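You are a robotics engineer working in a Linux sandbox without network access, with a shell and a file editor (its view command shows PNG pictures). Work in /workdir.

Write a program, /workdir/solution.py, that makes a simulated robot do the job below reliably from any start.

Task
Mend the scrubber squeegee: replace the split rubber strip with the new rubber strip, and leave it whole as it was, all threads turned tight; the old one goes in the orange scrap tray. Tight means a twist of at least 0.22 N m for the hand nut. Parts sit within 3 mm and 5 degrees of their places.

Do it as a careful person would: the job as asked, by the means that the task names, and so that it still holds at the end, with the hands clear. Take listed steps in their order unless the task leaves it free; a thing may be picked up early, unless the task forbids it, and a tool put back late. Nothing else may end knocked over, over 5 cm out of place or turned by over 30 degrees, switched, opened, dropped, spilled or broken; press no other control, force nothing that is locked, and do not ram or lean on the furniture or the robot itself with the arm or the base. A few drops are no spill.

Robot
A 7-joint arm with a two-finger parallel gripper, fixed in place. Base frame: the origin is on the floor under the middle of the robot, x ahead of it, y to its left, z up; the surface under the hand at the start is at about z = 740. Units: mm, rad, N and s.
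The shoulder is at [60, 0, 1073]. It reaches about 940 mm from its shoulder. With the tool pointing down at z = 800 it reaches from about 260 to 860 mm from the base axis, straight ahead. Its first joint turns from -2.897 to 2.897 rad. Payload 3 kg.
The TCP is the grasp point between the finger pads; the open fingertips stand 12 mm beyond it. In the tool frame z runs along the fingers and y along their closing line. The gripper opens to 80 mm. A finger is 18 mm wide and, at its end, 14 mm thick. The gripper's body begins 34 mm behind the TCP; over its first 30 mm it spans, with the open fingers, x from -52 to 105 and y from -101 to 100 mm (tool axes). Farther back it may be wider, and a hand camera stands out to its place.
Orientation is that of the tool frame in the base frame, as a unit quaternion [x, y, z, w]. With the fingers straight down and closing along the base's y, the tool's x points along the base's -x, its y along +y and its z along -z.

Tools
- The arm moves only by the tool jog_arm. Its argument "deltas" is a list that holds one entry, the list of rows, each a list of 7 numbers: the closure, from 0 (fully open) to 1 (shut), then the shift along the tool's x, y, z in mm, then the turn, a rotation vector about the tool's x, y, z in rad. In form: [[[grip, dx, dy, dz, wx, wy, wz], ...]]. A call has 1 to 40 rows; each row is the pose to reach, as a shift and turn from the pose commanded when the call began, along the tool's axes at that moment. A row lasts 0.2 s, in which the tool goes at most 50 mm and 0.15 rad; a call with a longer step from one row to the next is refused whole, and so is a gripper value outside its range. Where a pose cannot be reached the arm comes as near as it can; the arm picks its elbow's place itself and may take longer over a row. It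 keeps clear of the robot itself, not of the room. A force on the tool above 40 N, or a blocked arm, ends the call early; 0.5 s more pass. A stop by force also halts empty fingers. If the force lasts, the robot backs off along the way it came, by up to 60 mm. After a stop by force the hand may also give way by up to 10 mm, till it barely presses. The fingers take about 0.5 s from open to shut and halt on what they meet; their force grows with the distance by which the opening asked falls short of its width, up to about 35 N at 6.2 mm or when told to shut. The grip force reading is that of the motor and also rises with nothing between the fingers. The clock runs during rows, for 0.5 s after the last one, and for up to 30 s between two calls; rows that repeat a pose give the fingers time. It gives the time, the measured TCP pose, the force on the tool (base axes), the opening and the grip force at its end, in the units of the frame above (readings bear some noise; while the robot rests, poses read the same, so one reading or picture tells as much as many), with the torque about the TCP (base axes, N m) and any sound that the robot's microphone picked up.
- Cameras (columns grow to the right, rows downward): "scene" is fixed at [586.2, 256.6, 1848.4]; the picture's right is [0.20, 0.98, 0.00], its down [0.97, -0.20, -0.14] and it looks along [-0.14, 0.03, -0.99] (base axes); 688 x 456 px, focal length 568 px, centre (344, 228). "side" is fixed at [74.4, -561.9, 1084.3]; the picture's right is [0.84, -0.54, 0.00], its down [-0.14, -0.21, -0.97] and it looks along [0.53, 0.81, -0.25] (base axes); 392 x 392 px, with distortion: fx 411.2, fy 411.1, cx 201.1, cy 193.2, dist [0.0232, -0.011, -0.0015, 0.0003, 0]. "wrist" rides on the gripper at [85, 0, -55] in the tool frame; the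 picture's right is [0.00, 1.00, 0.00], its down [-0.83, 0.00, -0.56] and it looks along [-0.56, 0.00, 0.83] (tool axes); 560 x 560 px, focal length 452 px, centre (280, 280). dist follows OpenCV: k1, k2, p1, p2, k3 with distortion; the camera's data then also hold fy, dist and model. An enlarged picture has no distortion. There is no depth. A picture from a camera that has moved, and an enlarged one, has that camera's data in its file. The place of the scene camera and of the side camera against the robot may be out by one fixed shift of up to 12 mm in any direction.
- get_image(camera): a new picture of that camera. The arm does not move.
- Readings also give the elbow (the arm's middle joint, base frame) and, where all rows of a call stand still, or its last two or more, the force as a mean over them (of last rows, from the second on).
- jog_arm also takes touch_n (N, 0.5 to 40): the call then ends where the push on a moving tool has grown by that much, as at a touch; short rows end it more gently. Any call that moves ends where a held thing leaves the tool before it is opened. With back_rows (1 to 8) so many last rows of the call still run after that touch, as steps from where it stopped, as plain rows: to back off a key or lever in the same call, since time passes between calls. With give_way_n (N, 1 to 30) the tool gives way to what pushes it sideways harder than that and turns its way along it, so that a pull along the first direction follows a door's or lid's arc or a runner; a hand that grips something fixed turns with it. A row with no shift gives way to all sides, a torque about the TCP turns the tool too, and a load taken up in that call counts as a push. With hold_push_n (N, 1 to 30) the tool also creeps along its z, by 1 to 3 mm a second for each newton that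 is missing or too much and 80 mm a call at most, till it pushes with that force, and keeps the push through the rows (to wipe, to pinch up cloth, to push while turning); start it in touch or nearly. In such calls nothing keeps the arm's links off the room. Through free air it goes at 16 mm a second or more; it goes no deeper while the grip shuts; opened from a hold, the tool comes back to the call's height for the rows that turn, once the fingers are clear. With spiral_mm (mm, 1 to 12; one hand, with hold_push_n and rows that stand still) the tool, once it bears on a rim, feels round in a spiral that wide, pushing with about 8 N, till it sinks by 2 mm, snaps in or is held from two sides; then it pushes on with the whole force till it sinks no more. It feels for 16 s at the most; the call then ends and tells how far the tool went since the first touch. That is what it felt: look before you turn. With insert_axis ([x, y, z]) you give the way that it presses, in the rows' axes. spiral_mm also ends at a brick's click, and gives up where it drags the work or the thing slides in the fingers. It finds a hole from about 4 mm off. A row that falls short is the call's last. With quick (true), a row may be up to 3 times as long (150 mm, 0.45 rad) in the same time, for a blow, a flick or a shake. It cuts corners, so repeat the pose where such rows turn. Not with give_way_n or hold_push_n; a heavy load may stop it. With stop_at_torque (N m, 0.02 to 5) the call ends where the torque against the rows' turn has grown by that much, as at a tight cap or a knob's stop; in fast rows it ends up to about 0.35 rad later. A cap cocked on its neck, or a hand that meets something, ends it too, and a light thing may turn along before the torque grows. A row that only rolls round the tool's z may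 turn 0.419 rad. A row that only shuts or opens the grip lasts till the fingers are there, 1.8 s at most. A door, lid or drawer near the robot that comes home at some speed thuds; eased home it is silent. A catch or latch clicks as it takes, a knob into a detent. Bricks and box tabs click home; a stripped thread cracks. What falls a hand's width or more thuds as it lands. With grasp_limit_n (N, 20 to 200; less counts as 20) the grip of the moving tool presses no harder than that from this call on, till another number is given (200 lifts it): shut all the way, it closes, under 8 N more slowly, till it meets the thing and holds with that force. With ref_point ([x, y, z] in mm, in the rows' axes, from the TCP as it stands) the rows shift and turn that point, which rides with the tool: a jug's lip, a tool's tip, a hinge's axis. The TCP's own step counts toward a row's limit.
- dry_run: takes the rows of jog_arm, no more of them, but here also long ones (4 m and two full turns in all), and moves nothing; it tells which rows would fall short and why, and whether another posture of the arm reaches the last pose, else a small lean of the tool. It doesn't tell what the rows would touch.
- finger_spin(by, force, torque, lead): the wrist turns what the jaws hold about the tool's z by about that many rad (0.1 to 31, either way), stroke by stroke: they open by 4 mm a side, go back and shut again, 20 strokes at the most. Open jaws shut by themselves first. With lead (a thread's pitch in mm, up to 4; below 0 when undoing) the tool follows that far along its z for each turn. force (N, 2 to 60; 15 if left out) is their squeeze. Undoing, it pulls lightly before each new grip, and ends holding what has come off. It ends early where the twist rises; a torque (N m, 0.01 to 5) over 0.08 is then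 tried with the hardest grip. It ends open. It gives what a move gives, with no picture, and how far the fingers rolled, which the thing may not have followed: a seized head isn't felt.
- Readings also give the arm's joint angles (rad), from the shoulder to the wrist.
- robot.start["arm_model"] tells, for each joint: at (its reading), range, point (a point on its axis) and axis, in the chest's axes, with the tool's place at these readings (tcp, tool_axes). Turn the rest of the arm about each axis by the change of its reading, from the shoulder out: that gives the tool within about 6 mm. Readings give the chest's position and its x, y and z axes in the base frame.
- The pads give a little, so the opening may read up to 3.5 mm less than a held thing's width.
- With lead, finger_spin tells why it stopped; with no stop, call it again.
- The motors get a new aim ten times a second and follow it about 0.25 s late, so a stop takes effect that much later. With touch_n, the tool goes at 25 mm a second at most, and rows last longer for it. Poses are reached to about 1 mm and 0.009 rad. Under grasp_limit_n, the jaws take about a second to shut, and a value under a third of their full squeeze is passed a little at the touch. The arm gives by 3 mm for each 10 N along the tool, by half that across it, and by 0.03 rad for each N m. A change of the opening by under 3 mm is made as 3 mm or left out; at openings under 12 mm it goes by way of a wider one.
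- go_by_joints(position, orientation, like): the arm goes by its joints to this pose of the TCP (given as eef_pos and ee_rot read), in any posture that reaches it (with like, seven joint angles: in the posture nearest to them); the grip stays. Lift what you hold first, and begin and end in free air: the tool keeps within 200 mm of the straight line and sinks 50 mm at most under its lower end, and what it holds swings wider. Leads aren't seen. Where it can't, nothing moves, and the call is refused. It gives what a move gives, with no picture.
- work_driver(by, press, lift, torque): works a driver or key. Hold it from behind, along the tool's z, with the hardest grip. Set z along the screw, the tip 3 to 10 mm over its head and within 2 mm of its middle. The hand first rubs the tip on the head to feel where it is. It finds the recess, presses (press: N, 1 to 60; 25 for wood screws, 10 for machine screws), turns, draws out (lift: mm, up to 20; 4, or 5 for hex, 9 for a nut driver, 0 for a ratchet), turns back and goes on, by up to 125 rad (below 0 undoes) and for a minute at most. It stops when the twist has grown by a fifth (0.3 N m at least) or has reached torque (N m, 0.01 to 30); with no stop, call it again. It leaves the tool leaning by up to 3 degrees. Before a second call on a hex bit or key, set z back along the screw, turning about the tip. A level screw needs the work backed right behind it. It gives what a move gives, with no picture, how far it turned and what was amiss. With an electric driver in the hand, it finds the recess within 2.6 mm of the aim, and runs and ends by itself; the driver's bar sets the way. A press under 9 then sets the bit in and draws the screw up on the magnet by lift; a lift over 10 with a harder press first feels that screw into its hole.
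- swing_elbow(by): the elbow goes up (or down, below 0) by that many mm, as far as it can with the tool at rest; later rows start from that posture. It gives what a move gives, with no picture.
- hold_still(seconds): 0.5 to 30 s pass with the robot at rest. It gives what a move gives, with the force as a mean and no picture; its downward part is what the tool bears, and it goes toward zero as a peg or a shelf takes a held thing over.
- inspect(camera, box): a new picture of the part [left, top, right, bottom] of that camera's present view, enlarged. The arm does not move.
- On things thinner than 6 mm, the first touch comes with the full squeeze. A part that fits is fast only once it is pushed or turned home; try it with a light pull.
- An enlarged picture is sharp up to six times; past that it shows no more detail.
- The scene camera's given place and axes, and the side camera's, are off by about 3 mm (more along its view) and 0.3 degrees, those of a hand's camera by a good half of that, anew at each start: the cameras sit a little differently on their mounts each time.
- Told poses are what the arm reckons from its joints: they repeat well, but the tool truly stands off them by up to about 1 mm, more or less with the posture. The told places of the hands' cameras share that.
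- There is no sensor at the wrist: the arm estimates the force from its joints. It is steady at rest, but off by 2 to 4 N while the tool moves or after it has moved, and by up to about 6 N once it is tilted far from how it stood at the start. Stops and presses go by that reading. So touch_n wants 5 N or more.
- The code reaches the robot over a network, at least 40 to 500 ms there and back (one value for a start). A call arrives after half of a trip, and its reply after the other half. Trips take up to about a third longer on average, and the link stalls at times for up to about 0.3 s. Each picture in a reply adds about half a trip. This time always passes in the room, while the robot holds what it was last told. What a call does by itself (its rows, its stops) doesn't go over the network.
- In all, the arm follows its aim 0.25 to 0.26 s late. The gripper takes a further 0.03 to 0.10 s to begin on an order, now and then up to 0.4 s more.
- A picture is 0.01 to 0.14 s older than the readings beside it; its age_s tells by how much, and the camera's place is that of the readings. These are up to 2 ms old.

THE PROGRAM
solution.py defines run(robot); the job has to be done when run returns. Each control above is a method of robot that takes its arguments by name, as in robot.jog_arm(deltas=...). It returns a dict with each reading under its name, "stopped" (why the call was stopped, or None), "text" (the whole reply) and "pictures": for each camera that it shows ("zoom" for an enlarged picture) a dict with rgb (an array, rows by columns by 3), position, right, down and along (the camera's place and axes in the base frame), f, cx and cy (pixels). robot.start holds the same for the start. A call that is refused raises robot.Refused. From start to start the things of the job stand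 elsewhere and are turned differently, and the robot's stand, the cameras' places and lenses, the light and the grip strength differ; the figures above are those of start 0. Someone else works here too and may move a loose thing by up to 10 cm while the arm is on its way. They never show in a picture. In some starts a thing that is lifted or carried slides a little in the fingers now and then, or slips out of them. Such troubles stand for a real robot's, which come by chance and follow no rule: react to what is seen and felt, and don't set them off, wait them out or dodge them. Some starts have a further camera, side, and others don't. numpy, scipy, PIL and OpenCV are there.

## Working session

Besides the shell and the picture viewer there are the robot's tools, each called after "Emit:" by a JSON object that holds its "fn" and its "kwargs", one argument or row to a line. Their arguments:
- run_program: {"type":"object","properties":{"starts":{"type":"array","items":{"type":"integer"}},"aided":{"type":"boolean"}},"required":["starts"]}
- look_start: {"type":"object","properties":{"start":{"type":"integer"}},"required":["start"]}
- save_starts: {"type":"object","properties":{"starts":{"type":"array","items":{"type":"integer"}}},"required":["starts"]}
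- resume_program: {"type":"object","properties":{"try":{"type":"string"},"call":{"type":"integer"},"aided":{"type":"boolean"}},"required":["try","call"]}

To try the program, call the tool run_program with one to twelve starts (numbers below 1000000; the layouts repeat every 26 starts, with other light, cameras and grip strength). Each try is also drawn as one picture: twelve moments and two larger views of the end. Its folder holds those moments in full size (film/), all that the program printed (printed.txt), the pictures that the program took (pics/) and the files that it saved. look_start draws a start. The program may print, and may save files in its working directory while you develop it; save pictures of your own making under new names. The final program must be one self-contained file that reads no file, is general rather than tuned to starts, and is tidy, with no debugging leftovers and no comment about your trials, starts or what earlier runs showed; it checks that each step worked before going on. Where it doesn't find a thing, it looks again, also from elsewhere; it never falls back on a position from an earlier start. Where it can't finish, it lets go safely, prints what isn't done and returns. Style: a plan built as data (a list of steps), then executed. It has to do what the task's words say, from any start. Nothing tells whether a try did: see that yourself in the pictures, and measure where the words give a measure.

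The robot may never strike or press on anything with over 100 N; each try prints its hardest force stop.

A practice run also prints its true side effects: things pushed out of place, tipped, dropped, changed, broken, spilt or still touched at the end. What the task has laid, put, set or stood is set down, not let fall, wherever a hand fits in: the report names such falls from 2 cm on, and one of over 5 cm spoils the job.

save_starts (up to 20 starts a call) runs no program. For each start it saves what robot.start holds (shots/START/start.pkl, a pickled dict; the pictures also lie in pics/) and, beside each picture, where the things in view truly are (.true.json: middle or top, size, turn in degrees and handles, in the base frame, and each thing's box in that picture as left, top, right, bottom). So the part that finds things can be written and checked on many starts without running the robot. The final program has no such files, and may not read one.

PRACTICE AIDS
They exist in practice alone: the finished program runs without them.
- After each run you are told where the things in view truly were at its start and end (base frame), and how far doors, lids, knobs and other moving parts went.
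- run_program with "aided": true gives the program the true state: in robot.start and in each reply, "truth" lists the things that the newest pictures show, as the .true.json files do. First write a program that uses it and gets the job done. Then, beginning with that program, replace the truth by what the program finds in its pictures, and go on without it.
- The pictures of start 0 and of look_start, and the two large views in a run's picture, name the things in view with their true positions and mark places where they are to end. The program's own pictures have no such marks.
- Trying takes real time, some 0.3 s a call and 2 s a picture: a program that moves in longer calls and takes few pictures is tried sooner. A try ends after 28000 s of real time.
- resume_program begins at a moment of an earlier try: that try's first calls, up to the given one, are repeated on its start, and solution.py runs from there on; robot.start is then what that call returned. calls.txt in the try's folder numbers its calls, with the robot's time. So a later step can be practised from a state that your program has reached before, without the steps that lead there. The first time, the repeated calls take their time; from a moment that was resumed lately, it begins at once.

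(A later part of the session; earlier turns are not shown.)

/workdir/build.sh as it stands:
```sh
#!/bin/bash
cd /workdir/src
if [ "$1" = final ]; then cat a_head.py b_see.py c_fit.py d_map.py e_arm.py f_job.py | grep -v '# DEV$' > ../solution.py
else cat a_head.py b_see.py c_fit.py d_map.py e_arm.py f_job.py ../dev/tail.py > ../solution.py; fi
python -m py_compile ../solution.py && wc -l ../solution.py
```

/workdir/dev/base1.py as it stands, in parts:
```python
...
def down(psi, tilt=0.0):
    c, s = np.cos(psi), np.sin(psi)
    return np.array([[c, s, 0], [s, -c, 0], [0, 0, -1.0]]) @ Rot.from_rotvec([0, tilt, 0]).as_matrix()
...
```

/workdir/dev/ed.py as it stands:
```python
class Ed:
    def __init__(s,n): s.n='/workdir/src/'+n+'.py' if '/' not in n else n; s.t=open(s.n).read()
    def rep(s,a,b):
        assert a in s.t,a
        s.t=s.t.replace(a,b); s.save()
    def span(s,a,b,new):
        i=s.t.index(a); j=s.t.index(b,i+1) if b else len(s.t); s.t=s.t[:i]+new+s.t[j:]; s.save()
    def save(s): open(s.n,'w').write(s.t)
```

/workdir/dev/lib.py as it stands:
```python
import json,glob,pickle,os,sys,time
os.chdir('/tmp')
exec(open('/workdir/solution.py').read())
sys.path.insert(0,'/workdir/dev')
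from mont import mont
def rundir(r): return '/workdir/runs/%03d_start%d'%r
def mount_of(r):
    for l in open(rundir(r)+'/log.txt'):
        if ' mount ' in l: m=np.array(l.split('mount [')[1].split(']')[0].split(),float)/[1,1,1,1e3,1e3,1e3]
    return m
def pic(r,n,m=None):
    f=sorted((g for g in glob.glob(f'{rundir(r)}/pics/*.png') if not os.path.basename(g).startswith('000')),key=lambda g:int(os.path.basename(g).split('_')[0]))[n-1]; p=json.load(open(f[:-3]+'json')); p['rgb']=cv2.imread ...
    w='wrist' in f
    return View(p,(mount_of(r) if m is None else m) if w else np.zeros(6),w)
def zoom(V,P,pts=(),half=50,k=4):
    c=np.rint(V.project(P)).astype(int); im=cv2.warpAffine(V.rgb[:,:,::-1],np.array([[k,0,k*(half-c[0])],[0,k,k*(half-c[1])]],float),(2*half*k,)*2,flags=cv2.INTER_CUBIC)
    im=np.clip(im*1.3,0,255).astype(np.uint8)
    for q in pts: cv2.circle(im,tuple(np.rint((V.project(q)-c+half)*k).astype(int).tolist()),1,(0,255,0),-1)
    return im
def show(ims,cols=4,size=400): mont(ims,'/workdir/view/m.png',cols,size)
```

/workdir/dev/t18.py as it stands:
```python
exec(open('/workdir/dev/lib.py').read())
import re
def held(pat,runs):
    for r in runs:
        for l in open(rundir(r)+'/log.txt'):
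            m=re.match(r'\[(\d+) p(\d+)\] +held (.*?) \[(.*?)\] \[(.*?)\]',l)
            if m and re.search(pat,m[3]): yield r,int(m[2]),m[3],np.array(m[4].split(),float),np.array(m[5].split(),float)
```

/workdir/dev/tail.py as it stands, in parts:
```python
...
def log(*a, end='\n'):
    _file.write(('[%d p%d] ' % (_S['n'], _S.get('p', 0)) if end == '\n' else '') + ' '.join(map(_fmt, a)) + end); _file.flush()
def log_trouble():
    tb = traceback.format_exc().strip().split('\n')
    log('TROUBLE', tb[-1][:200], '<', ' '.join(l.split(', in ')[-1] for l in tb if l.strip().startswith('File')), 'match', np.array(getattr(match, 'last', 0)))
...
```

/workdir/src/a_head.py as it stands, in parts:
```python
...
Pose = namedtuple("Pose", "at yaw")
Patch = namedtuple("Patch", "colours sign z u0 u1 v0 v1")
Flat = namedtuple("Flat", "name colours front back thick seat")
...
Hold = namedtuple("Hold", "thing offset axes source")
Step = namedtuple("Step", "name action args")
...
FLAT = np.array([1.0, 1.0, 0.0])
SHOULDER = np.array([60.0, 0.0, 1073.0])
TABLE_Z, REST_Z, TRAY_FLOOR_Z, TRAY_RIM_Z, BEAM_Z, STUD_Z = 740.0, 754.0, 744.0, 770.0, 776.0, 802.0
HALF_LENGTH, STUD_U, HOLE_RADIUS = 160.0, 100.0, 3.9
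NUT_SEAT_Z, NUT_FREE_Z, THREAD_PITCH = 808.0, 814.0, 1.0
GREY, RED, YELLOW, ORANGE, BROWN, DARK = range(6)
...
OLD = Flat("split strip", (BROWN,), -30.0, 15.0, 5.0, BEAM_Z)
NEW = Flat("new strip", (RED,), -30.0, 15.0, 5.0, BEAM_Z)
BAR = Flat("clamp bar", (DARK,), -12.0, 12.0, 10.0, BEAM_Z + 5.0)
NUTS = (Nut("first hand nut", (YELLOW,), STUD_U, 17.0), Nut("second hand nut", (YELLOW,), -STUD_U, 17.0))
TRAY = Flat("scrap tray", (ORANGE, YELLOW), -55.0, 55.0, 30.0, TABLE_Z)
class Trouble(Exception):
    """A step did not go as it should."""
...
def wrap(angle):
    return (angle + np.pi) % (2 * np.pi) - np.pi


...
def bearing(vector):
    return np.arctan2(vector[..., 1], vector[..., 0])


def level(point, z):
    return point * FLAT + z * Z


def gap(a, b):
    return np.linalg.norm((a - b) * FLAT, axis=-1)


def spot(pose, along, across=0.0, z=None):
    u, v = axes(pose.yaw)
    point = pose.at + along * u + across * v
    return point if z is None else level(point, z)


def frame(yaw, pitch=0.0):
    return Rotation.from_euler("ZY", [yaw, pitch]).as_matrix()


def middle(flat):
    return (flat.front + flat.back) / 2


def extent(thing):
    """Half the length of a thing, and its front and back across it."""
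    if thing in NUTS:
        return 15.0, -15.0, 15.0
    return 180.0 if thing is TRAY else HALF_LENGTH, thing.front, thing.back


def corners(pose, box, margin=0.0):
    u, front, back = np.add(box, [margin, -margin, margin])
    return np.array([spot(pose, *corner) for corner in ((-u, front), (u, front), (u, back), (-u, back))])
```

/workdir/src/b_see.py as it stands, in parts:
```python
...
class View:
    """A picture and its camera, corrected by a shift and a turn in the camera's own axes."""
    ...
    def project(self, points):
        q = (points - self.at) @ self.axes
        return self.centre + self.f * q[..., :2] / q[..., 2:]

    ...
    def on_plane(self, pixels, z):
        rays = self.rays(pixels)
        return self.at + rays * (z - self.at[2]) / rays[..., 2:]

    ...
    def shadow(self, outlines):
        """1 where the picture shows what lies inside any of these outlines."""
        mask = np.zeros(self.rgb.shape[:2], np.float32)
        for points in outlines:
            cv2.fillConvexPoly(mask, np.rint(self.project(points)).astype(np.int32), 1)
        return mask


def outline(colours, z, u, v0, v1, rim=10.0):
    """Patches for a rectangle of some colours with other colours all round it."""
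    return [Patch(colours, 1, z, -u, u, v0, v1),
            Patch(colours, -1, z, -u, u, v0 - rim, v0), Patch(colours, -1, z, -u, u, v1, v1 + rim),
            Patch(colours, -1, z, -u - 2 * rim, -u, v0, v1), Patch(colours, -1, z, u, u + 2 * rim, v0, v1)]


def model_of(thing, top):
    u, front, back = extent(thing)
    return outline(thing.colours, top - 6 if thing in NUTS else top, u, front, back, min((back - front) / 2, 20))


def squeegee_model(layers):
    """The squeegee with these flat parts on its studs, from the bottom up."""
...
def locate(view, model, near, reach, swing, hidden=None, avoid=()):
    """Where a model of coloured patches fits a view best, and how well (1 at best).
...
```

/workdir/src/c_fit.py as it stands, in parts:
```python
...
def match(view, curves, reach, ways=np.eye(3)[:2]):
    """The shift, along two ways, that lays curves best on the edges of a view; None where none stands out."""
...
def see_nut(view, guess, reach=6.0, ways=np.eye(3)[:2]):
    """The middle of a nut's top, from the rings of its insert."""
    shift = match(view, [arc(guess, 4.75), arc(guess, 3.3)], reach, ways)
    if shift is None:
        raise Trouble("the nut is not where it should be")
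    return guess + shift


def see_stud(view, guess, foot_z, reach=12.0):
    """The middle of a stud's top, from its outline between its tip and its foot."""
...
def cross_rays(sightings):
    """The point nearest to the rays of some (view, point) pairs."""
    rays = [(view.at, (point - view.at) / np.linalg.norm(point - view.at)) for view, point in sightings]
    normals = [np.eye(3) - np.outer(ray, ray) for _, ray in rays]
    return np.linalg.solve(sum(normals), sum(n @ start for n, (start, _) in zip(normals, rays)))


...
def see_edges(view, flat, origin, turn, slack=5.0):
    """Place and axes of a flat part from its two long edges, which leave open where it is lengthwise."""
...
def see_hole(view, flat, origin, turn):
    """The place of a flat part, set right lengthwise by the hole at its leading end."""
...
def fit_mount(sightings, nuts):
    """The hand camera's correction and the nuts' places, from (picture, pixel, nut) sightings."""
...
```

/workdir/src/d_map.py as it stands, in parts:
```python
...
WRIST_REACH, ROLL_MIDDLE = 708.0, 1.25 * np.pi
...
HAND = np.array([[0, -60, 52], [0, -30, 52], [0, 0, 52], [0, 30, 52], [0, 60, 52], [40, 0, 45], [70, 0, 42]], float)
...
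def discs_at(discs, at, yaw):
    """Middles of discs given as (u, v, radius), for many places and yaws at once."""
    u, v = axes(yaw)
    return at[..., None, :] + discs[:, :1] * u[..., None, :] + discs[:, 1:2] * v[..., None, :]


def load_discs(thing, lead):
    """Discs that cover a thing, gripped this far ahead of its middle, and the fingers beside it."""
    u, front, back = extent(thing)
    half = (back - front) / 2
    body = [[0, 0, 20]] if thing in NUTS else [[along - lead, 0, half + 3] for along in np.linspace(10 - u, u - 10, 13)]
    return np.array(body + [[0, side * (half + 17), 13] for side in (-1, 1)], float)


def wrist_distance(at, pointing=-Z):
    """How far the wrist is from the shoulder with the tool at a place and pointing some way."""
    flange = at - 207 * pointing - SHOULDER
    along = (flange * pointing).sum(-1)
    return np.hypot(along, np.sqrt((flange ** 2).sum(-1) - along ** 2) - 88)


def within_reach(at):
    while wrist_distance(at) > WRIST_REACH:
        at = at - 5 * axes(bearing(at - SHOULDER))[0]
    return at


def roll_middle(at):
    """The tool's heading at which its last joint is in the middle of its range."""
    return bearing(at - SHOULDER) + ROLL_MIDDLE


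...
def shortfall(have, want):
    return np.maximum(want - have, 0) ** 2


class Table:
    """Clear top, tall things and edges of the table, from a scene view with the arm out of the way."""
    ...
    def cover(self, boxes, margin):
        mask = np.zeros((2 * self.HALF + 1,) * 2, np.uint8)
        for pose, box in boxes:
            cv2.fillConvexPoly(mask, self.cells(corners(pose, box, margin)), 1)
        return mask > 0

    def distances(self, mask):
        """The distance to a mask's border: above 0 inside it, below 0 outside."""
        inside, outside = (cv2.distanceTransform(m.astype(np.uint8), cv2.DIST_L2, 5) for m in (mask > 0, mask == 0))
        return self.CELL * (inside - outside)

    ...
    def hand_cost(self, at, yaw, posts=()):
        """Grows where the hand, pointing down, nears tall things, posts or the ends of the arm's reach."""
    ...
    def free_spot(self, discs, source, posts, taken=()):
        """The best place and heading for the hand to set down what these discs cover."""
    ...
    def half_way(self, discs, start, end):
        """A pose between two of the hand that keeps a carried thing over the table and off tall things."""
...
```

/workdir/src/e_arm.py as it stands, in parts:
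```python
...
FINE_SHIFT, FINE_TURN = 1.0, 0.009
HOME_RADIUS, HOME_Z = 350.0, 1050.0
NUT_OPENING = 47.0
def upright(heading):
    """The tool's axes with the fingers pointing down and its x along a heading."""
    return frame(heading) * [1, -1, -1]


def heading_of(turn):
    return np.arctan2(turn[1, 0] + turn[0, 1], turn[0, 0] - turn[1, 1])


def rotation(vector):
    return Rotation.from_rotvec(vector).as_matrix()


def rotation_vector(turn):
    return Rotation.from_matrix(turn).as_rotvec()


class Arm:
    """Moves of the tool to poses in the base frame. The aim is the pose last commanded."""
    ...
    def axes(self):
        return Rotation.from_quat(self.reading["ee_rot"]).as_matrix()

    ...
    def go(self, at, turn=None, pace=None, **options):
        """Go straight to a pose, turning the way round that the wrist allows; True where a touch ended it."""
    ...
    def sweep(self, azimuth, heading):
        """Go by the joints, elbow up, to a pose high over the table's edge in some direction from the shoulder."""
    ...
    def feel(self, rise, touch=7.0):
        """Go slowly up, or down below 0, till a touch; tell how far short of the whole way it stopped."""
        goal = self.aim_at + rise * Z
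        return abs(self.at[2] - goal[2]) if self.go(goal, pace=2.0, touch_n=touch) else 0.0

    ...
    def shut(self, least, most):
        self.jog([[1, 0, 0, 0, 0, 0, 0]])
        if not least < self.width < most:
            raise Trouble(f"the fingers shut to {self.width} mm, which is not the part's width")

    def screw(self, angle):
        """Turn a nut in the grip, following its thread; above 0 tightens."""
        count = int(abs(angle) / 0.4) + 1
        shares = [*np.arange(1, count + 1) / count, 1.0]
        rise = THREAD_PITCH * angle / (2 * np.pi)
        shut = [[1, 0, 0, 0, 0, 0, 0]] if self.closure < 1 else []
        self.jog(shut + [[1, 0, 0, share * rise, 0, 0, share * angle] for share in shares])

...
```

View /workdir/view/m.png

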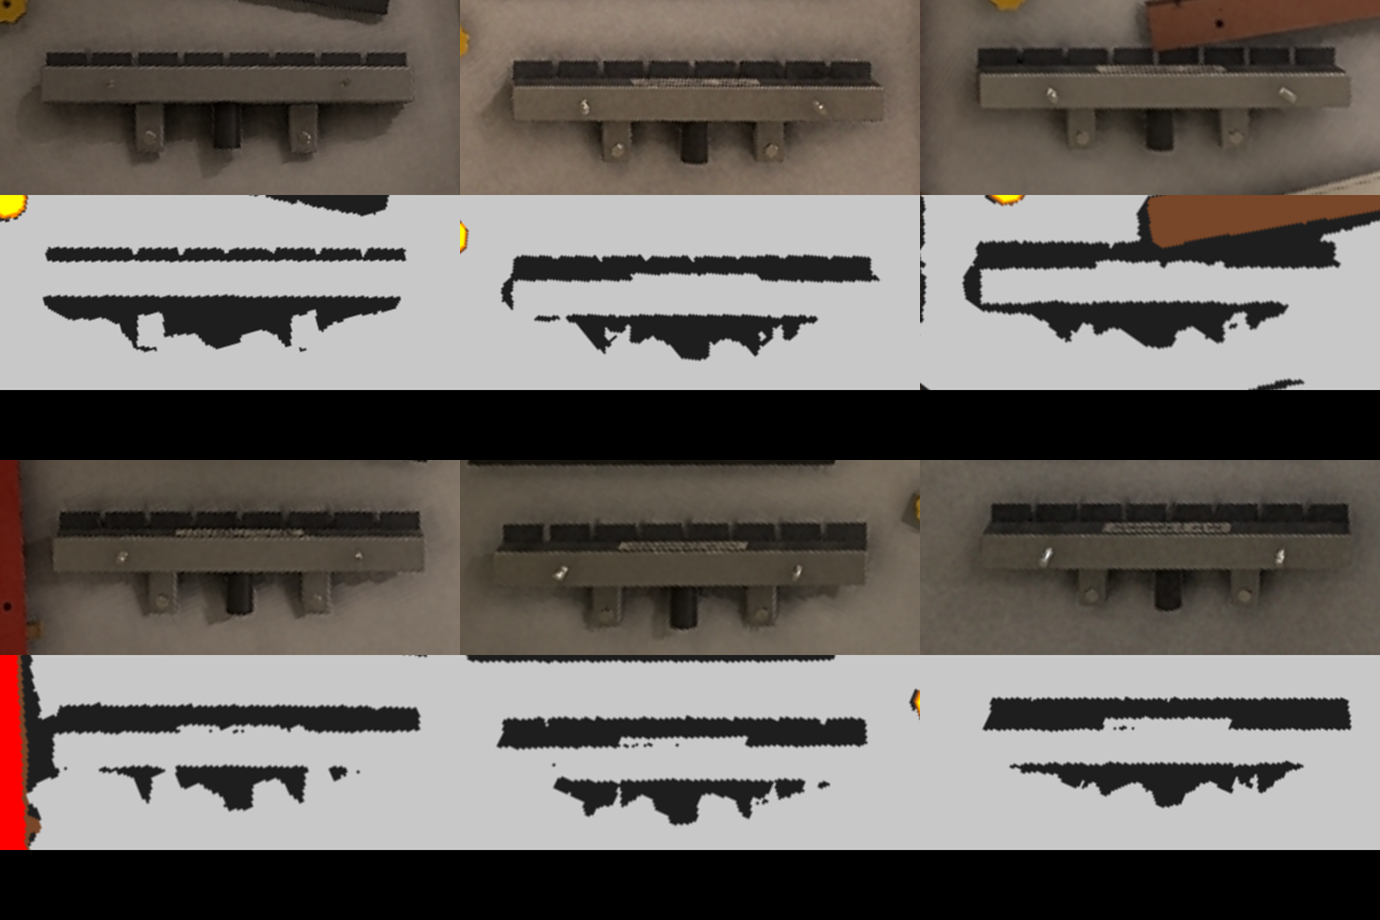

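```bash
cd /workdir/src && PYTHONPATH=../dev python - <<'E'
from ed import Ed
e=Ed('a_head')
e.rep('Flat = namedtuple("Flat", "name colours front back thick seat")','Flat = namedtuple("Flat", "name colours front back thick seat worn", defaults=[0.0])')
e.rep('OLD = Flat("split strip", (BROWN,), -30.0, 15.0, 5.0, BEAM_Z)','OLD = Flat("split strip", (BROWN,), -30.0, 15.0, 5.0, BEAM_Z, worn=4.9)')
e.rep('from collections import namedtuple\n','from collections import namedtuple\nfrom contextlib import suppress\nfrom itertools import product\n')
e=Ed('b_see')
e.rep('''        return hose + outline((DARK,), 746, 158, -30, -16)
''','''        lip, before, _, *ends = outline((DARK,), 748, 158, -30, -16)
        return hose + [lip, before, *ends, Patch((DARK,), -1, BEAM_Z, -155, 155, -12, 2)]
''')
e=Ed('c_fit')
e.rep('''    outward = (flat.back - flat.front) / 2 + np.arange(-slack, slack, 0.1)
''','')
e.rep('''    for side in (-1, 1):
        pixels = view.project(origin + stations * turn[:, 0] + (middle(flat) + side * outward)[:, None] * turn[:, 1])
''','''    for side, edge in ((-1, flat.front + flat.worn), (1, flat.back)):
        pixels = view.project(origin + stations * turn[:, 0] + np.outer(edge + side * np.arange(-slack, slack, 0.1), turn[:, 1]))
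''')
e.rep('wanted = np.where(sides < 0, flat.front, flat.back)','wanted = np.where(sides < 0, flat.front + flat.worn, flat.back)')
e=Ed('d_map')
e.rep('''    def room(self, field''','''    def finger_room(self, boxes, tray):
        """Distances from some things and from the walls of the tray."""
        walls = self.cover([(tray, extent(TRAY))], -2) & ~self.cover([(tray, extent(TRAY))], -7)
        return self.distances(~self.cover(boxes, -2) & ~walls)

    def room(self, field''')
e=Ed('e_arm')
e.rep('''    def open(self, width):''','''    def press(self, depth):
        """Go slowly down, pushing on past a light catch; tell how far short of the whole way it stopped."""
        short = self.feel(-depth, touch=6)
        return self.feel(-short, touch=11) if short else 0.0

    def open(self, width):''')
E
cat > f_job.py <<'E'


# ---------------------------------------------------------------- the job

CRUISE_Z = 840.0
LEAD, NUT_GRIP_DEPTH, FINGERTIP = 40.0, 4.0, 12.0
GRIP_HEIGHT = {OLD: -1.0, NEW: -1.0, BAR: 2.7}
TIGHT_TWIST = 0.3


def flat_grips(flat, at, turn):
    """Tool poses in reach for gripping a flat part, each with a cost: best upright, a little ahead of its middle."""
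    for lead, pitch, roll in product([LEAD, 55, 70, 90, *range(-140, 141, 20)], range(0, 21, 5), range(-15, 16, 5)):
        place = at + turn @ [lead, middle(flat), GRIP_HEIGHT[flat]]
        place[2] = max(place[2], TABLE_Z + FINGERTIP + 0.7 + 0.15 * pitch + 0.8 * abs(roll))
        tool = upright(bearing(turn[:, 0])) @ rotation(np.radians([roll, -pitch, 0]))
        if wrist_distance(place, tool[:, 2]) <= WRIST_REACH:
            yield place, tool, abs(lead - LEAD) + 100 * (not LEAD <= lead <= 90) + 2 * shortfall(90, abs(lead)) ** 0.5 + 6 * pitch + 12 * abs(roll)


def nut_grips(top, heading):
    """Tool poses for gripping a nut, each with a cost: best at the given heading."""
    for turn in np.radians(np.arange(-180, 180, 15)):
        yield top - NUT_GRIP_DEPTH * Z, upright(heading + turn), 30 * abs(turn)


def lies_in(tray, pose):
    return (np.abs((corners(pose, extent(OLD)) - tray.at) @ frame(tray.yaw))[:, :2] <= [180, 55]).all()


class Job:
    """What is known about the things, and the actions that the plan is made of."""

    def __init__(self, robot):
        self.robot, self.arm = robot, Arm(robot)
        self.mount, self.scene_shift = np.zeros(6), np.zeros(3)
        self.mounted, self.loose, self.dropped, self.hold = [OLD, BAR, *NUTS], {}, set(), None
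        self.squeegee = self.table = None
        self.snags = []

    # ------------------------------------------------------------ looking

    def look(self):
        return View(self.robot.get_image(camera="wrist")["pictures"]["wrist"], self.mount, on_hand=True)

    def scene(self):
        view = View(self.robot.get_image(camera="scene")["pictures"]["scene"])
        view.at = view.at + self.scene_shift
        return view

    def lookouts(self):
        """Directions for the arm, those first in which it hides least of the table from the scene camera."""
        view = View(self.robot.start["pictures"]["scene"])
        work = view.on_plane(view.centre, TABLE_Z)
        ahead = bearing(work - SHOULDER)
        zone = np.array([work + 400 * side * axes(ahead)[1] - back * axes(ahead)[0] for side in np.linspace(-1, 1, 9) for back in (0, 200)])

        def hiding(azimuth):
            hand = level(SHOULDER + HOME_RADIUS * axes(azimuth)[0], HOME_Z)
            shadows = view.on_plane(view.project(hand + np.outer([0, 120, 300], Z)), TABLE_Z)
            return shortfall(gap(shadows[:, None], zone).min(), 260) + 2000 * abs(azimuth - ahead)

        return sorted(set(np.clip(ahead + np.array([-1.3, -0.9, -0.45, 0.0, 0.45, 0.9, 1.3]), -1.9, 1.9)), key=hiding)

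    def scenes(self):
        """Scene views with the arm out of the way in one direction after another."""
        arm = self.arm
        if arm.at[2] < HOME_Z - 100:
            arm.go(level(arm.aim_at, max(arm.aim_at[2], CRUISE_Z + 50)))
            with suppress(self.robot.Refused):
                arm.sweep(bearing(arm.at - SHOULDER), roll_middle(arm.at))
        for lookout in self.lookouts()[:4]:
            with suppress(self.robot.Refused):
                arm.sweep(lookout, lookout + ROLL_MIDDLE)
            yield self.scene()

    def survey(self):
        """Find everything afresh; what stays unseen is looked for by the hand camera where it was last."""
        views, found = [], set() if OLD in [*self.mounted, *self.loose] else {TRAY}
        for view in self.scenes():
            if self.table is None and not self.find_first(view):
                continue
            views.append(view)
            found |= {thing for thing in self.loose if thing not in found and self.find_again(thing, view)}
            if found >= set(self.loose):
                break
        if not views:
            raise Trouble("the squeegee, the new strip and the tray are not all to be seen")
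        hidden = views[0].shadow(corners(pose, extent(thing), 5) for thing, pose in self.loose.items())
        pose, score = locate(views[0], squeegee_model(self.layers), self.squeegee, 130, 0.7, hidden)
        log("  survey squeegee", pose.at, np.degrees(pose.yaw), score)  # DEV
        if score > 0.6:
            self.squeegee = pose
        self.table = Table(views[0], self.squeegee, [(pose, extent(thing)) for thing, pose in self.loose.items()])

    def find_first(self, view):
        self.squeegee, score = locate(view, squeegee_model(self.layers), Pose(view.on_plane(view.centre, TABLE_Z), 0.0), 400, np.pi)
        for thing, top in ((NEW, REST_Z + NEW.thick), (TRAY, TRAY_RIM_Z)):
            near = Pose(level(self.squeegee.at, top), self.squeegee.yaw - np.pi / 2)
            self.loose[thing], fit = locate(view, model_of(thing, top), near, 650, np.pi / 2)
            score = min(score, fit - 0.1)
        return score > 0.6

    def find_again(self, thing, view):
        """Look for a loose thing near its last place, then all over the table."""
        others = [self.place_of(nut) for nut in NUTS if thing in NUTS and nut is not thing]
        for reach, swing, least in ((130, 0.7, 0.55), (450, np.pi / 2, 0.7)):
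            pose = self.loose[thing]
            pose, score = locate(view, model_of(thing, pose.at[2]), pose, reach, 0 if thing in NUTS else swing, avoid=others)
            log("  survey" if score > least else "  unseen", thing.name, pose.at, np.degrees(pose.yaw), score)  # DEV
            if score > least:
                self.loose[thing] = pose
                return True
        return False

    @property
    def layers(self):
        return [part for part in self.mounted if part not in NUTS]

    def place_of(self, nut):
        return self.loose[nut].at if nut in self.loose else spot(self.squeegee, nut.u, 0, NUT_SEAT_Z)

    def find_near(self, thing, guess, view, hidden=None):
        """A thing's pose in a view of the hand camera, by its colour."""
        pose, score = locate(view, model_of(thing, guess.at[2]), guess, 60, 0 if thing in NUTS else 0.3, hidden)
        log("  near", thing.name, pose.at, np.degrees(pose.yaw), score)  # DEV
        if score < (0.35 if thing in self.dropped else 0.55):
            raise Trouble(f"the {thing.name} is not where it was")
        return pose

    def look_from(self, point, heading, back, above):
        self.travel(within_reach(point - back * axes(heading)[0] + above * Z), upright(heading))
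        return self.look()

    def find_nut(self, nut, heading):
        """The middle of a nut's top from two looks, which leave the hand over it."""
        top = self.place_of(nut)
        if nut in self.dropped:
            views = [self.look_from(level(top, CRUISE_Z), heading, back, 30) for back in (90, 10)]
            top = cross_rays([(view, self.find_near(nut, Pose(level(top, BEAM_Z), 0.0), view).at) for view in views])
            log("  dropped nut", top)  # DEV
            top[2] = max(top[2], TABLE_Z + nut.thick)
        high = self.look_from(top, heading, 50, 85)
        first = see_nut(high, self.find_near(nut, Pose(top, 0.0), high).at)
        low = self.look_from(first, heading, 0, 25)
        top = cross_rays([(high, first), (low, see_nut(low, first, 9.0))])
        log("  nut", first, top)  # DEV
        return top

    def find_flat(self, flat):
        """Place and axes of a loose flat part, which may lie raised and aslant, from two looks."""
        pose = self.loose[flat]
        high = self.look_from(spot(pose, 110), pose.yaw, 0, 150)
        pose = self.find_near(flat, pose, high)
        at, turn = pose.at, frame(pose.yaw)
        if flat in self.dropped:
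            at, turn = see_edges(high, flat, at, turn, 7.0)
            log("  rough", at, np.degrees([bearing(turn[:, 0]), turn[2, 0]]), np.ravel(see_edges.last))  # DEV
        place, tool = self.clearest(flat, flat_grips(flat, at, turn), 0)
        self.travel(level(place, max(place[2] + 50, CRUISE_Z if flat in self.dropped else 0)), tool)
        low = self.look()
        at, turn = see_edges(low, flat, at, turn)
        with suppress(*[Trouble] * (flat in self.dropped)):
            at = see_hole(low, flat, at, turn)
        log("  flat", at, np.degrees([bearing(turn[:, 0]), turn[2, 0]]), np.ravel(see_edges.last))  # DEV
        if not TABLE_Z - 4 < at[2] - flat.thick < STUD_Z + 8 or abs(turn[2, 0]) > 0.35:
            raise Trouble(f"the look at the {flat.name} makes no sense")
        self.loose[flat] = Pose(at, bearing(turn[:, 0]))
        return at, turn

    def find_stud(self, u, view):
        return see_stud(view, spot(self.squeegee, u, 0, STUD_Z), BEAM_Z + sum(part.thick for part in self.layers))

    def find_studs(self, back, across):
        """Measure the squeegee's pose by its studs, with the hand this far behind and beside each."""
        tops = []
        for u in (-STUD_U, STUD_U):
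            self.travel(spot(self.squeegee, u - back, across, CRUISE_Z - 10), self.tool_for(self.squeegee)[1])
            tops.append(self.find_stud(u, self.look()))
        log("  studs", tops, gap(*tops))  # DEV
        if abs(gap(*tops) - 2 * STUD_U) > 1.5:
            raise Trouble("the studs are not where they should be")
        self.squeegee = Pose(level(np.mean(tops, axis=0), TABLE_Z), bearing(tops[1] - tops[0]))

    def see_held(self):
        """Measure how the held thing sits in the fingers, where it may have slid; tell its place and axes."""
        view, (thing, offset, turn, _) = self.look(), self.hold
        at, turn = view.tool_at + view.tool_axes @ offset, view.tool_axes @ turn
        if thing in NUTS:
            at = see_nut(view, at + (2 - offset[2]) * view.tool_axes[:, 2], 11.0, view.tool_axes.T[1:])
        else:
            at, turn = see_edges(view, thing, at, turn, 6.0)
            at = see_hole(view, thing, at, turn)
        self.hold = self.hold._replace(offset=(at - view.tool_at) @ view.tool_axes, axes=view.tool_axes.T @ turn)
        log("  held", thing.name, self.hold.offset, np.degrees(rotation_vector(self.hold.axes @ upright(0))))  # DEV
        return at, turn

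    def nut_top(self, swing):
        """The middle of the top of the nut between the fingers, seen before and after a swing round it."""
        sightings = []
        for angle in (0.0, swing):
            if angle:
                self.arm.swing(angle)
            view = self.look()
            sightings.append((view, see_nut(view, view.tool_at + NUT_GRIP_DEPTH * Z)))
        log("  nut top", cross_rays(sightings), self.arm.at)  # DEV
        return cross_rays(sightings)

    # ------------------------------------------------------------ moving and handling

    def tool_for(self, pose):
        """The tool's pose that brings the held thing, level, to a pose."""
        if self.hold is None:
            return pose.at, upright(pose.yaw)
        turn = frame(pose.yaw) @ self.hold.axes.T
        return pose.at - turn @ self.hold.offset, turn

    @property
    def lead(self):
        """How far ahead of the held thing's middle the fingers are."""
        return -self.hold.offset @ self.hold.axes[:, 0]

    def travel(self, at, turn):
        """Go to a pose of the tool: straight if it is near, else up, across the table and down."""
        arm = self.arm
        if arm.at[2] > HOME_Z - 20:
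            arm.sweep(bearing(at - SHOULDER), heading_of(turn))
        start, end = Pose(arm.aim_at, heading_of(arm.aim_axes)), Pose(at, heading_of(turn))
        if gap(start.at, at) > 60 or abs(wrap(end.yaw - start.yaw)) > 0.3:
            heights = np.maximum([start.at[2], at[2]], CRUISE_Z)
            if start.at[2] < heights[0] - 12:
                arm.go(level(start.at, heights[0]))
            if gap(start.at, at) > 220:
                via = self.table.half_way(load_discs(self.hold.thing, self.lead) if self.hold else HAND, start, end)
                arm.go(level(via.at, heights.mean()), frame(via.yaw - end.yaw) @ turn)
            if at[2] < heights[1] - 12:
                arm.go(level(at, heights[1]), turn)
        arm.go(at, turn)

    def clearest(self, thing, grips, opening):
        """The best of some grips on a loose thing, given the room that the fingers and the hand have."""
        grips = list(grips)
        if not grips:
            raise Trouble(f"the {thing.name} is out of reach")
        places, tools, costs = (np.array(part) for part in zip(*grips))
        headings = np.array([heading_of(tool) for tool in tools])
        boxes = [(pose, extent(other)) for other, pose in self.loose.items() if other not in (thing, TRAY)]
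        field = self.table.finger_room(boxes + [(self.squeegee, box) for box in SQUEEGEE_PARTS], self.loose[TRAY])
        fingers = np.array([[0, side * (opening / 2 + 7), 9] for side in (-1, 1)])
        if opening:
            costs = costs + 4 * np.minimum(shortfall(self.table.room(field, fingers, places, headings), 4), 150)
            costs = costs + np.minimum(self.table.hand_cost(places, headings), 2000) * (thing in self.dropped)
            for snag in self.snags:
                costs = costs + 1000 * (gap(places, snag.at) + 30 * np.abs(np.sin(headings - snag.yaw)) < 18)
        log("  grip cost", costs.min())  # DEV
        return places[costs.argmin()], tools[costs.argmin()]

    def lower_onto(self, top_z, at, turn, opening):
        """Bring the open fingers down round a thing whose top is at some height."""
        self.arm.open(opening)
        self.travel(at + 25 * Z, turn)
        if self.arm.feel(at[2] - self.arm.aim_at[2]) > max(2.5, top_z - at[2] + FINGERTIP - 5):
            self.snags.append(Pose(at, heading_of(turn)))
            raise Trouble("the fingers came down on something")

    def take(self, thing, at, turn):
        """Lift the thing in the grip, which has this place and these axes, clear of what it lay on."""
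        arm, tool_at = self.arm, self.arm.at
        if thing in NUTS:
            view = self.look()
            at, tool_at = see_nut(view, at), view.tool_at
        self.hold = Hold(thing, (at - tool_at) @ arm.axes, arm.axes.T @ turn, None if thing in self.dropped else self.loose.get(thing))
        arm.loaded = True
        if arm.feel(30, touch=10):
            arm.feel(tool_at[2] - arm.aim_at[2])
            self.hold = None
            raise Trouble(f"the {thing.name} does not come free")
        self.loose.pop(thing, None)
        self.dropped.discard(thing)
        self.mounted = [part for part in self.mounted if part is not thing]
        with suppress(Trouble):
            self.see_held()

    def pick_flat(self, flat):
        width = flat.back - flat.front
        if flat in self.mounted:
            self.find_studs(45, middle(flat))
            at, turn = level(self.squeegee.at, flat.seat + flat.thick), frame(self.squeegee.yaw)
        else:
            at, turn = self.find_flat(flat)
        place, tool = self.clearest(flat, flat_grips(flat, at, turn), (width + 14) * (flat in self.loose))
        self.lower_onto((at + ((place - at) @ turn[:, 0]) * turn[:, 0])[2], place, tool, width + 14)
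        self.arm.shut(width - 6, width + 3)
        self.take(flat, at, turn)

    def grip_nut(self, nut, heading):
        """Shut the fingers on a nut, two lobes to each; tell its top."""
        top = self.find_nut(nut, heading)
        if nut in self.loose:
            self.loose[nut] = Pose(top, heading)
            if gap(top, spot(self.squeegee, nut.u)) < 6 and NUT_SEAT_Z - 2 < top[2] < NUT_FREE_Z + 2:
                del self.loose[nut]
                self.mounted.append(nut)
        at, turn = self.clearest(nut, nut_grips(top, heading), (NUT_OPENING + 2) * (nut in self.loose))
        self.lower_onto(top[2], at, turn, NUT_OPENING + 2)
        self.arm.shut(28, 36)
        if self.arm.width > 32.3:
            self.arm.swing(np.pi / 8)
            self.arm.shut(28, 36)
        return top

    def let_go(self, room=14.0):
        self.hold = None
        self.arm.open(self.arm.width + room)
        self.arm.go(self.arm.aim_at + 30 * Z, pace=10.0)

    def set_down(self, pose, room=14.0):
        """Lower the held thing till it, or the fingertips beside it, rest at a pose, and let go."""
        thing, (at, turn) = self.hold.thing, self.tool_for(pose)
        self.travel(at + 45 * Z, turn)
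        with suppress(Trouble):
            self.see_held()
        at, turn = self.tool_for(pose)
        self.arm.go(at + 35 * Z, turn)
        short = self.arm.feel(-43, touch=6) - 8
        log("  set down short", short)  # DEV
        if not -7 < short < 16:
            raise Trouble(f"the {thing.name} did not come to rest where it should")
        self.loose[thing] = pose
        if short > 3:
            self.arm.go(self.arm.aim_at + 2 * Z)
        self.let_go(room)

    def park(self):
        """Set the held thing down on a free spot of the table."""
        thing, hand = self.hold.thing, Pose(self.arm.at, heading_of(self.arm.axes))
        posts, taken = [spot(self.squeegee, u) for u in (-STUD_U, STUD_U)], ()
        if thing in NUTS and BAR in self.mounted and OLD in self.mounted:
            discs = load_discs(BAR, LEAD)
            bar = self.table.free_spot(discs, Pose(spot(self.squeegee, LEAD), self.squeegee.yaw), posts)
            taken = discs_at(discs, bar.at, np.array(bar.yaw))
        if thing in NUTS:
            posts, hand = [spot(self.squeegee, u) for u in np.linspace(-150, 150, 7)], Pose(hand.at, self.squeegee.yaw - np.pi / 2)
        free = self.table.free_spot(load_discs(thing, self.lead), hand, posts, taken)
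        log("  park", free.at, np.degrees(free.yaw), Table.last)  # DEV
        across = 0.0 if thing in NUTS else -middle(thing)
        self.set_down(Pose(spot(free, -self.lead, across, TABLE_Z + thing.thick), free.yaw))

    def free_hand(self):
        """After trouble: set down what is still held, or note where it fell; open the fingers and rise."""
        arm = self.arm
        with suppress(Trouble):
            if self.hold and arm.loaded:
                arm.go(level(arm.aim_at, max(arm.aim_at[2], CRUISE_Z)), pace=10.0)
                self.set_down(self.hold.source) if self.hold.source else self.park()
        with suppress(Trouble):
            if self.hold and arm.loaded:
                arm.feel(TABLE_Z + 5 - arm.aim_at[2], touch=6)
        if self.hold:
            thing, offset, turn, _ = self.hold
            at = level(arm.at + arm.axes @ offset, TABLE_Z + thing.thick)
            self.loose[thing], self.hold = Pose(at, bearing((arm.axes @ turn)[:, 0])), None
            self.dropped.add(thing)
            self.mounted = [part for part in self.mounted if part is not thing]
        if arm.closure == 1:
            self.let_go()

    def line_up(self, goal, holes):
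        """Bring the held thing's holes, which lie this far along it, to their places in a goal pose."""
        arm = self.arm
        at, turn = self.tool_for(goal)
        self.travel(at + 20 * Z, turn)
        for allowed in (0.0, 0.6, 0.7, 0.9, 1.1, 1.1, 1.2, 1.3):
            at, turn = self.see_held()
            if abs(self.hold.axes[2, 0]) > 0.11:
                raise Trouble(f"the {self.hold.thing.name} has tipped in the fingers")
            misses = np.array([at + u * turn[:, 0] - spot(goal, u) for u in holes])
            miss, off_level = gap(misses, 0).max(), np.abs(misses[:, 2]).max()
            log("  miss", miss, misses, np.degrees(wrap(bearing(turn[:, 0]) - goal.yaw)))  # DEV
            if miss > 2.5 or off_level > 2:
                arm.go(*self.tool_for(goal))
            elif miss > allowed:
                yaw = wrap(goal.yaw - bearing(turn[:, 0])) if len(holes) > 1 else 0.0
                swivel = frame(FINE_TURN * round(yaw / FINE_TURN))
                shift = (goal.at - arm.at - swivel @ (at - arm.at)) * FLAT @ arm.axes
                arm.go(arm.aim_at + arm.aim_axes @ (FINE_SHIFT * np.round(shift / FINE_SHIFT)), swivel @ arm.aim_axes)
            else:
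                return at
        raise Trouble(f"the {self.hold.thing.name} does not line up with the studs")

    def spin(self, way, half_turns):
        """Turn a nut by half turns, way +1 to tighten and -1 to undo; it stays in the grip."""
        for count in range(half_turns):
            if count:
                self.arm.swing(-way * np.pi)
            self.arm.screw(way * np.pi)

    def centre_on(self, top):
        self.arm.go(top - NUT_GRIP_DEPTH * Z, upright(heading_of(self.arm.aim_axes)))

    def spin_and_see(self, way, half_turns):
        """Spin a nut, then centre the open fingers on it for more; tell its top."""
        self.spin(way, half_turns)
        top = self.nut_top(-way * np.pi)
        self.centre_on(top)
        return top

    def undo(self, top):
        """Unscrew the nut in the grip till it is off its thread; tell its top."""
        for _ in range(3):
            half_turns = int(2 * (NUT_FREE_Z - top[2]) / THREAD_PITCH) - 1
            if half_turns > 1:
                top = self.spin_and_see(-1, half_turns)
        if top[2] < NUT_FREE_Z - 1.5 * THREAD_PITCH:
            raise Trouble("the nut does not come undone")
        self.arm.swing(0.0)
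        self.centre_on(level(top, NUT_FREE_Z - 2 * THREAD_PITCH))
        self.spin(-1, 4)
        return level(top, NUT_FREE_Z)

    def set_on_stud(self, nut):
        """Set the held nut on the tip of its stud and centre the open fingers on it; tell its top."""
        arm, stud = self.arm, spot(self.squeegee, nut.u, 0, STUD_Z)
        heading = roll_middle(stud) + np.pi / 2
        stud = self.find_stud(nut.u, self.look_from(stud, heading, 45, 38))
        for nudge in (0.0, 1.0, -1.0):
            goal = Pose(stud + nudge * axes(heading)[0] + (nut.thick + 4) * Z, heading)
            short = arm.press(self.line_up(goal, (0.0,))[2] - NUT_FREE_Z + 1)
            top, _ = self.see_held()
            log("  nut short", short, top)  # DEV
            if top[2] < NUT_FREE_Z + 1.5:
                self.hold = None
                self.mounted.append(nut)
                arm.open(NUT_OPENING)
                self.centre_on(level(stud, NUT_FREE_Z))
                return level(stud, NUT_FREE_Z)
            arm.go(arm.aim_at + 10 * Z)
        raise Trouble("the nut does not go onto its stud")

    def tighten(self):
        """Turn a nut on in small steps till it twists back hard."""
        arm, twists, turned, step = self.arm, [], 0.0, 0.1
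        arm.shut(28, 36)
        settled = arm.width
        for _ in range(130):
            arm.screw(step)
            turned, settled = turned + step, min(settled, arm.width)
            twists.append(arm.twist)
            idle = np.median(twists[:-4]) if len(twists) > 12 else 0.0
            twist = np.mean(twists[-4:]) - idle
            log(f"{arm.twist:.2f}/{arm.width - settled:.1f}", end=" ")  # DEV
            if len(twists) >= 3 and (twist >= TIGHT_TWIST or twist >= 0.2 and arm.width > settled + 0.8):
                log("\n  tight", idle, twist)  # DEV
                return
            if turned > np.pi + (1.0 if twist > 0.08 else 0.0):
                arm.swing(-np.pi)
                arm.shut(28, 36)
                turned, settled = turned - np.pi, arm.width
        raise Trouble("the nut does not come tight")

    # ------------------------------------------------------------ actions of the plan

    def gauge_cameras(self):
        """Correct both cameras' told places by looks at the nuts from several sides."""
        sightings, tops, coarse = [], [], [self.place_of(nut) for nut in NUTS]
        for k, nut in enumerate(NUTS):
            top = coarse[k]
            for n, (turn, back, above) in enumerate(((1.5, 55, 90), (1.5, 0, 25), (0, 45, 42), (-1.5, 45, 42), (-1.5, 0, 25))):
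                view = self.look_from(top, roll_middle(top) + turn * (1 - 2 * k), back, above)
                top = see_nut(view, top if n else self.find_near(nut, Pose(top, 0.0), view).at)
                sightings.append((view.picture, view.project(top), k))
            tops.append(top)
        self.mount, tops = fit_mount(sightings, tops)
        log("  mount", self.mount * [1, 1, 1, 1000, 1000, 1000], tops, gap(*tops), tops - coarse)  # DEV
        if abs(gap(*tops) - 2 * STUD_U) > 1.5 or gap(tops, coarse).max() > 25:
            raise Trouble("the squeegee has moved")
        self.scene_shift = (tops - coarse).mean(0) * FLAT

    def take_off_nut(self, nut):
        if nut in self.mounted or nut in self.dropped:
            top = self.grip_nut(nut, roll_middle(self.place_of(nut)) - np.pi / 2)
            if nut in self.mounted:
                top = self.undo(top)
            self.take(nut, top, frame(heading_of(self.arm.axes)))
            self.park()

    def take_off_bar(self):
        if BAR in self.mounted or BAR in self.dropped:
            self.pick_flat(BAR)
            self.park()

    def scrap_old_strip(self):
        tray = self.loose[TRAY]
        if OLD in self.mounted or not lies_in(tray, self.loose[OLD]):
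            self.pick_flat(OLD)
            self.travel(*self.tool_for(Pose(spot(tray, 115 - self.lead, -middle(OLD), TRAY_RIM_Z + 35), tray.yaw)))
            view = self.look()
            near = Pose(view.tool_at + view.tool_axes @ self.hold.offset + (self.lead + 10) * view.tool_axes[:, 0], tray.yaw)
            tray = self.find_near(TRAY, tray, view, view.shadow([corners(near, (80, OLD.front, OLD.back), 2)]))
            self.set_down(Pose(spot(tray, 0, -middle(OLD), TRAY_FLOOR_Z + OLD.thick), tray.yaw), room=4.0)
        self.loose[TRAY] = tray
        self.loose[OLD] = self.find_near(OLD, self.loose[OLD], self.look_from(spot(self.loose[OLD], 110), self.loose[OLD].yaw, 0, 150))
        if not lies_in(tray, self.loose[OLD]):
            self.dropped.add(OLD)
            raise Trouble("the split strip does not lie in the tray")
        del self.loose[OLD]

    def lay_on(self, flat):
        self.pick_flat(flat)
        if not LEAD - 12 < self.lead < LEAD + 35 or self.hold.source is None:
            self.park()
            self.survey()
            self.pick_flat(flat)
        self.find_studs(30, -flat.back + flat.front - 5)
        seated = Pose(level(self.squeegee.at, flat.seat + flat.thick), self.squeegee.yaw)
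        hovering = self.line_up(Pose(level(seated.at, STUD_Z + flat.thick + 5), seated.yaw), (-STUD_U, STUD_U))
        short = self.arm.press(10)
        view = self.look()
        expected = view.tool_axes @ self.hold.axes
        _, tilted = see_edges(view, flat, view.tool_at + view.tool_axes @ self.hold.offset, expected)
        log("  threading", short, np.degrees(tilted[2, 0] - expected[2, 0]))  # DEV
        if short > 2 or abs(tilted[2, 0] - expected[2, 0]) > 0.015:
            raise Trouble(f"the {flat.name} does not go over the studs")
        short = self.arm.feel(seated.at[2] - 5 - (hovering[2] - 10 + short), touch=6) - 5
        log("  laid short", short)  # DEV
        self.loose[flat] = seated
        self.dropped.add(flat)
        self.let_go()
        self.arm.go(level(self.arm.aim_at, CRUISE_Z))
        at, turn = see_edges(self.look(), flat, seated.at, frame(seated.yaw))
        log("  laid", at - seated.at, np.degrees([wrap(bearing(turn[:, 0]) - seated.yaw), turn[2, 0]]))  # DEV
        if max(np.linalg.norm(at + u * turn[:, 0] - spot(seated, u)) for u in (0, STUD_U)) > 3:
            raise Trouble(f"the {flat.name} is not in its seat")
        del self.loose[flat]
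        self.mounted.append(flat)

    def screw_on_nut(self, nut):
        top = self.grip_nut(nut, self.loose[nut].yaw if nut in self.loose else roll_middle(self.place_of(nut)) + np.pi / 2)
        if nut in self.loose:
            self.take(nut, top, frame(heading_of(self.arm.axes)))
            top = self.set_on_stud(nut)
        for _ in range(3):
            half_turns = int(2 * (top[2] - NUT_SEAT_Z) / THREAD_PITCH - 1.5)
            if half_turns > 0:
                top = self.spin_and_see(+1, half_turns)
        if top[2] > NUT_SEAT_Z + 1.5 * THREAD_PITCH:
            raise Trouble("the nut does not take the thread")
        self.tighten()
        self.let_go()
        if abs(self.find_nut(nut, heading_of(self.arm.axes))[2] - NUT_SEAT_Z) > 1.2 * THREAD_PITCH:
            raise Trouble("the nut is not down on the bar")

    def stand_clear(self):
        """The survey before this action has taken the hand away; all that is left is to check."""
        if set(self.mounted) != {NEW, BAR, *NUTS}:
            raise Trouble("the squeegee is not whole")


PLAN = [
    Step("gauge the cameras", Job.gauge_cameras, ()),
    Step("take off the first hand nut", Job.take_off_nut, (NUTS[0],)),
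    Step("take off the second hand nut", Job.take_off_nut, (NUTS[1],)),
    Step("take off the clamp bar", Job.take_off_bar, ()),
    Step("put the split strip in the scrap tray", Job.scrap_old_strip, ()),
    Step("lay the new strip on the studs", Job.lay_on, (NEW,)),
    Step("lay the clamp bar on the studs", Job.lay_on, (BAR,)),
    Step("screw the first hand nut on tight", Job.screw_on_nut, (NUTS[0],)),
    Step("screw the second hand nut on tight", Job.screw_on_nut, (NUTS[1],)),
    Step("stand clear", Job.stand_clear, ()),
]
ATTEMPTS = 8


def carry_out(job, step):
    for _ in range(ATTEMPTS):
        try:
            job.free_hand()
            job.survey()
            step.action(job, *step.args)
            return True
        except (Trouble, job.robot.Refused) as trouble:
            print(f"{step.name}: {trouble}")
            log_trouble()  # DEV
    return False


def run(robot):
    job = Job(robot)
    for number, step in enumerate(PLAN):
        log("STEP", step.name)  # DEV
        if not carry_out(job, step):
            with suppress(Trouble, robot.Refused):
                job.free_hand()
            print("Not done:", "; ".join(left.name for left in PLAN[number:]))
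            return
    print("The squeegee is mended.")
E
PYTHONPATH=../dev python - <<'E'
from ed import Ed
e=Ed('d_map')
e.rep('SQUEEGEE_BOX = (HALF_LENGTH, -30.0, 58.0)\n','SQUEEGEE_BOX = (HALF_LENGTH, -30.0, 58.0)\nSQUEEGEE_PARTS = ((HALF_LENGTH, -30.0, 15.0), (78.0, 15.0, 58.0))\n')
e=Ed('f_job')
e.rep('''        if thing in self.dropped else self.loose.get(thing))''' if False else '''        self.loose.pop(thing, None)
        self.dropped.discard(thing)
        self.mounted = [part for part in self.mounted if part is not thing]
''','''        self.note(thing)
''')
e.rep('''            self.loose[nut] = Pose(top, heading)
            if gap(top, spot(self.squeegee, nut.u)) < 6 and NUT_SEAT_Z - 2 < top[2] < NUT_FREE_Z + 2:
                del self.loose[nut]
                self.mounted.append(nut)
''','''            self.loose[nut] = Pose(top, heading)
            if gap(top, spot(self.squeegee, nut.u)) < 6 and NUT_SEAT_Z - 2 < top[2] < NUT_FREE_Z + 2:
                self.note(nut, mounted=True)
''')
e.rep('''            self.loose[thing], self.hold = Pose(at, bearing((arm.axes @ turn)[:, 0])), None
            self.dropped.add(thing)
            self.mounted = [part for part in self.mounted if part is not thing]
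''','''            self.note(thing, Pose(at, bearing((arm.axes @ turn)[:, 0])), dropped=True)
            self.hold = None
''')
e.rep('''                self.hold = None
                self.mounted.append(nut)
''','''                self.note(nut, mounted=True)
                self.hold = None
''')
e.rep('''        self.loose[flat] = seated
        self.dropped.add(flat)
''','''        self.note(flat, seated, dropped=True)
''')
e.rep('''        del self.loose[flat]
        self.mounted.append(flat)
''','''        self.note(flat, mounted=True)
''')
e.rep('''        del self.loose[OLD]
''','''        self.note(OLD)
''')
e.rep('''        self.loose[thing] = pose
        if short > 3:''','''        self.note(thing, pose)
        if short > 3:''')
e.rep('''    # ------------------------------------------------------------ looking
''','''    def note(self, thing, pose=None, dropped=False, mounted=False):
        """Record a thing as loose at a pose (dropped: it may lie anyhow), as mounted, or as neither."""
        self.mounted = [part for part in self.mounted if part is not thing] + [thing] * mounted
        self.dropped = self.dropped - {thing} | set([thing] * dropped)
        self.loose.pop(thing, None)
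        if pose:
            self.loose[thing] = pose

    # ------------------------------------------------------------ looking
''')
E
cd .. && ./build.sh && cat > dev/t17.py <<'E'
exec(open('/workdir/dev/t18.py').read())
for s in (0,1,3,4,5,7,8):
    L=[l for l in open(rundir((17,s))+'/log.txt') if 'survey squeegee' in l]
    m=re.match(r'\[(\d+) p(\d+)\] +survey squeegee \[(.*?)\] (\S+)',L[5]); m0=re.match(r'\[(\d+) p(\d+)\] +survey squeegee \[(.*?)\] (\S+)',L[4])
    V=pic((17,s),int(m[2])); pose=Pose(np.array(m0[3].split(),float),np.radians(float(m0[4])))
    f0,_=locate(pic((17,s),int(m0[2])),squeegee_model([OLD]),pose,130,0.7)
    f,sc=locate(V,squeegee_model([]),pose,130,0.7); print(s,(f.at-f0.at)@frame(f.yaw),np.degrees(f.yaw-f0.yaw),sc)
runs=[(17,s) for s in (0,1,3,4,5,6,7,8)]; out={}
for r,n,name,off,rv in held('split',runs):
    V=pic(r,n); flat=OLD
    at=V.tool_at+V.tool_axes@off; turn=V.tool_axes@rotation(np.radians(rv))@upright(0).T
    for dz,dp in ((0,0),(-5,0),(4,0.08)):
      try:
        a,t=see_edges(V,flat,at+dz*Z,turn@frame(0,dp),6); a=see_hole(V,flat,a,t)
        d=np.r_[(a+100*t[:,0]-at-100*turn[:,0])@turn,np.degrees(rotation_vector(turn.T@t))[1:]]
      except Trouble as e: print(r,n,name,dz,e); continue
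      out.setdefault((name,dz),[]).append(d)
for k,v in out.items(): print(k,len(v),np.mean(v,0),np.std(v,0))
E
python dev/t17.py
```

```text
1277 ../solution.py
0 [-1. -2.  0.] 0.0 0.8338184328007519
1 [ 1. -2.  0.] 0.0 0.9534444020206767
3 [-0.98 -4.    0.  ] -0.34377467707849424 0.8032728794642857
4 [-0.02 -3.01  0.  ] 0.34377467707849424 0.9313972920582707
5 [ 0. -2.  0.] 0.0 0.9382718515037594
7 [ 1. -2.  0.] 0.0 0.9537131402725564
8 [-1.01 -1.98  0.  ] 0.3437746770784815 0.9226076421522557
('split strip', 0) 13 [-0.02  0.02 -0.04  0.02  0.01] [0.13 0.1  0.22 0.15 0.06]
('split strip', -5) 13 [-0.03  0.02 -0.05  0.04  0.01] [0.12 0.09 0.2  0.18 0.07]
('split strip', 4) 13 [-0.02  0.02 -0.03  0.01  0.01] [0.13 0.09 0.22 0.15 0.06]
```

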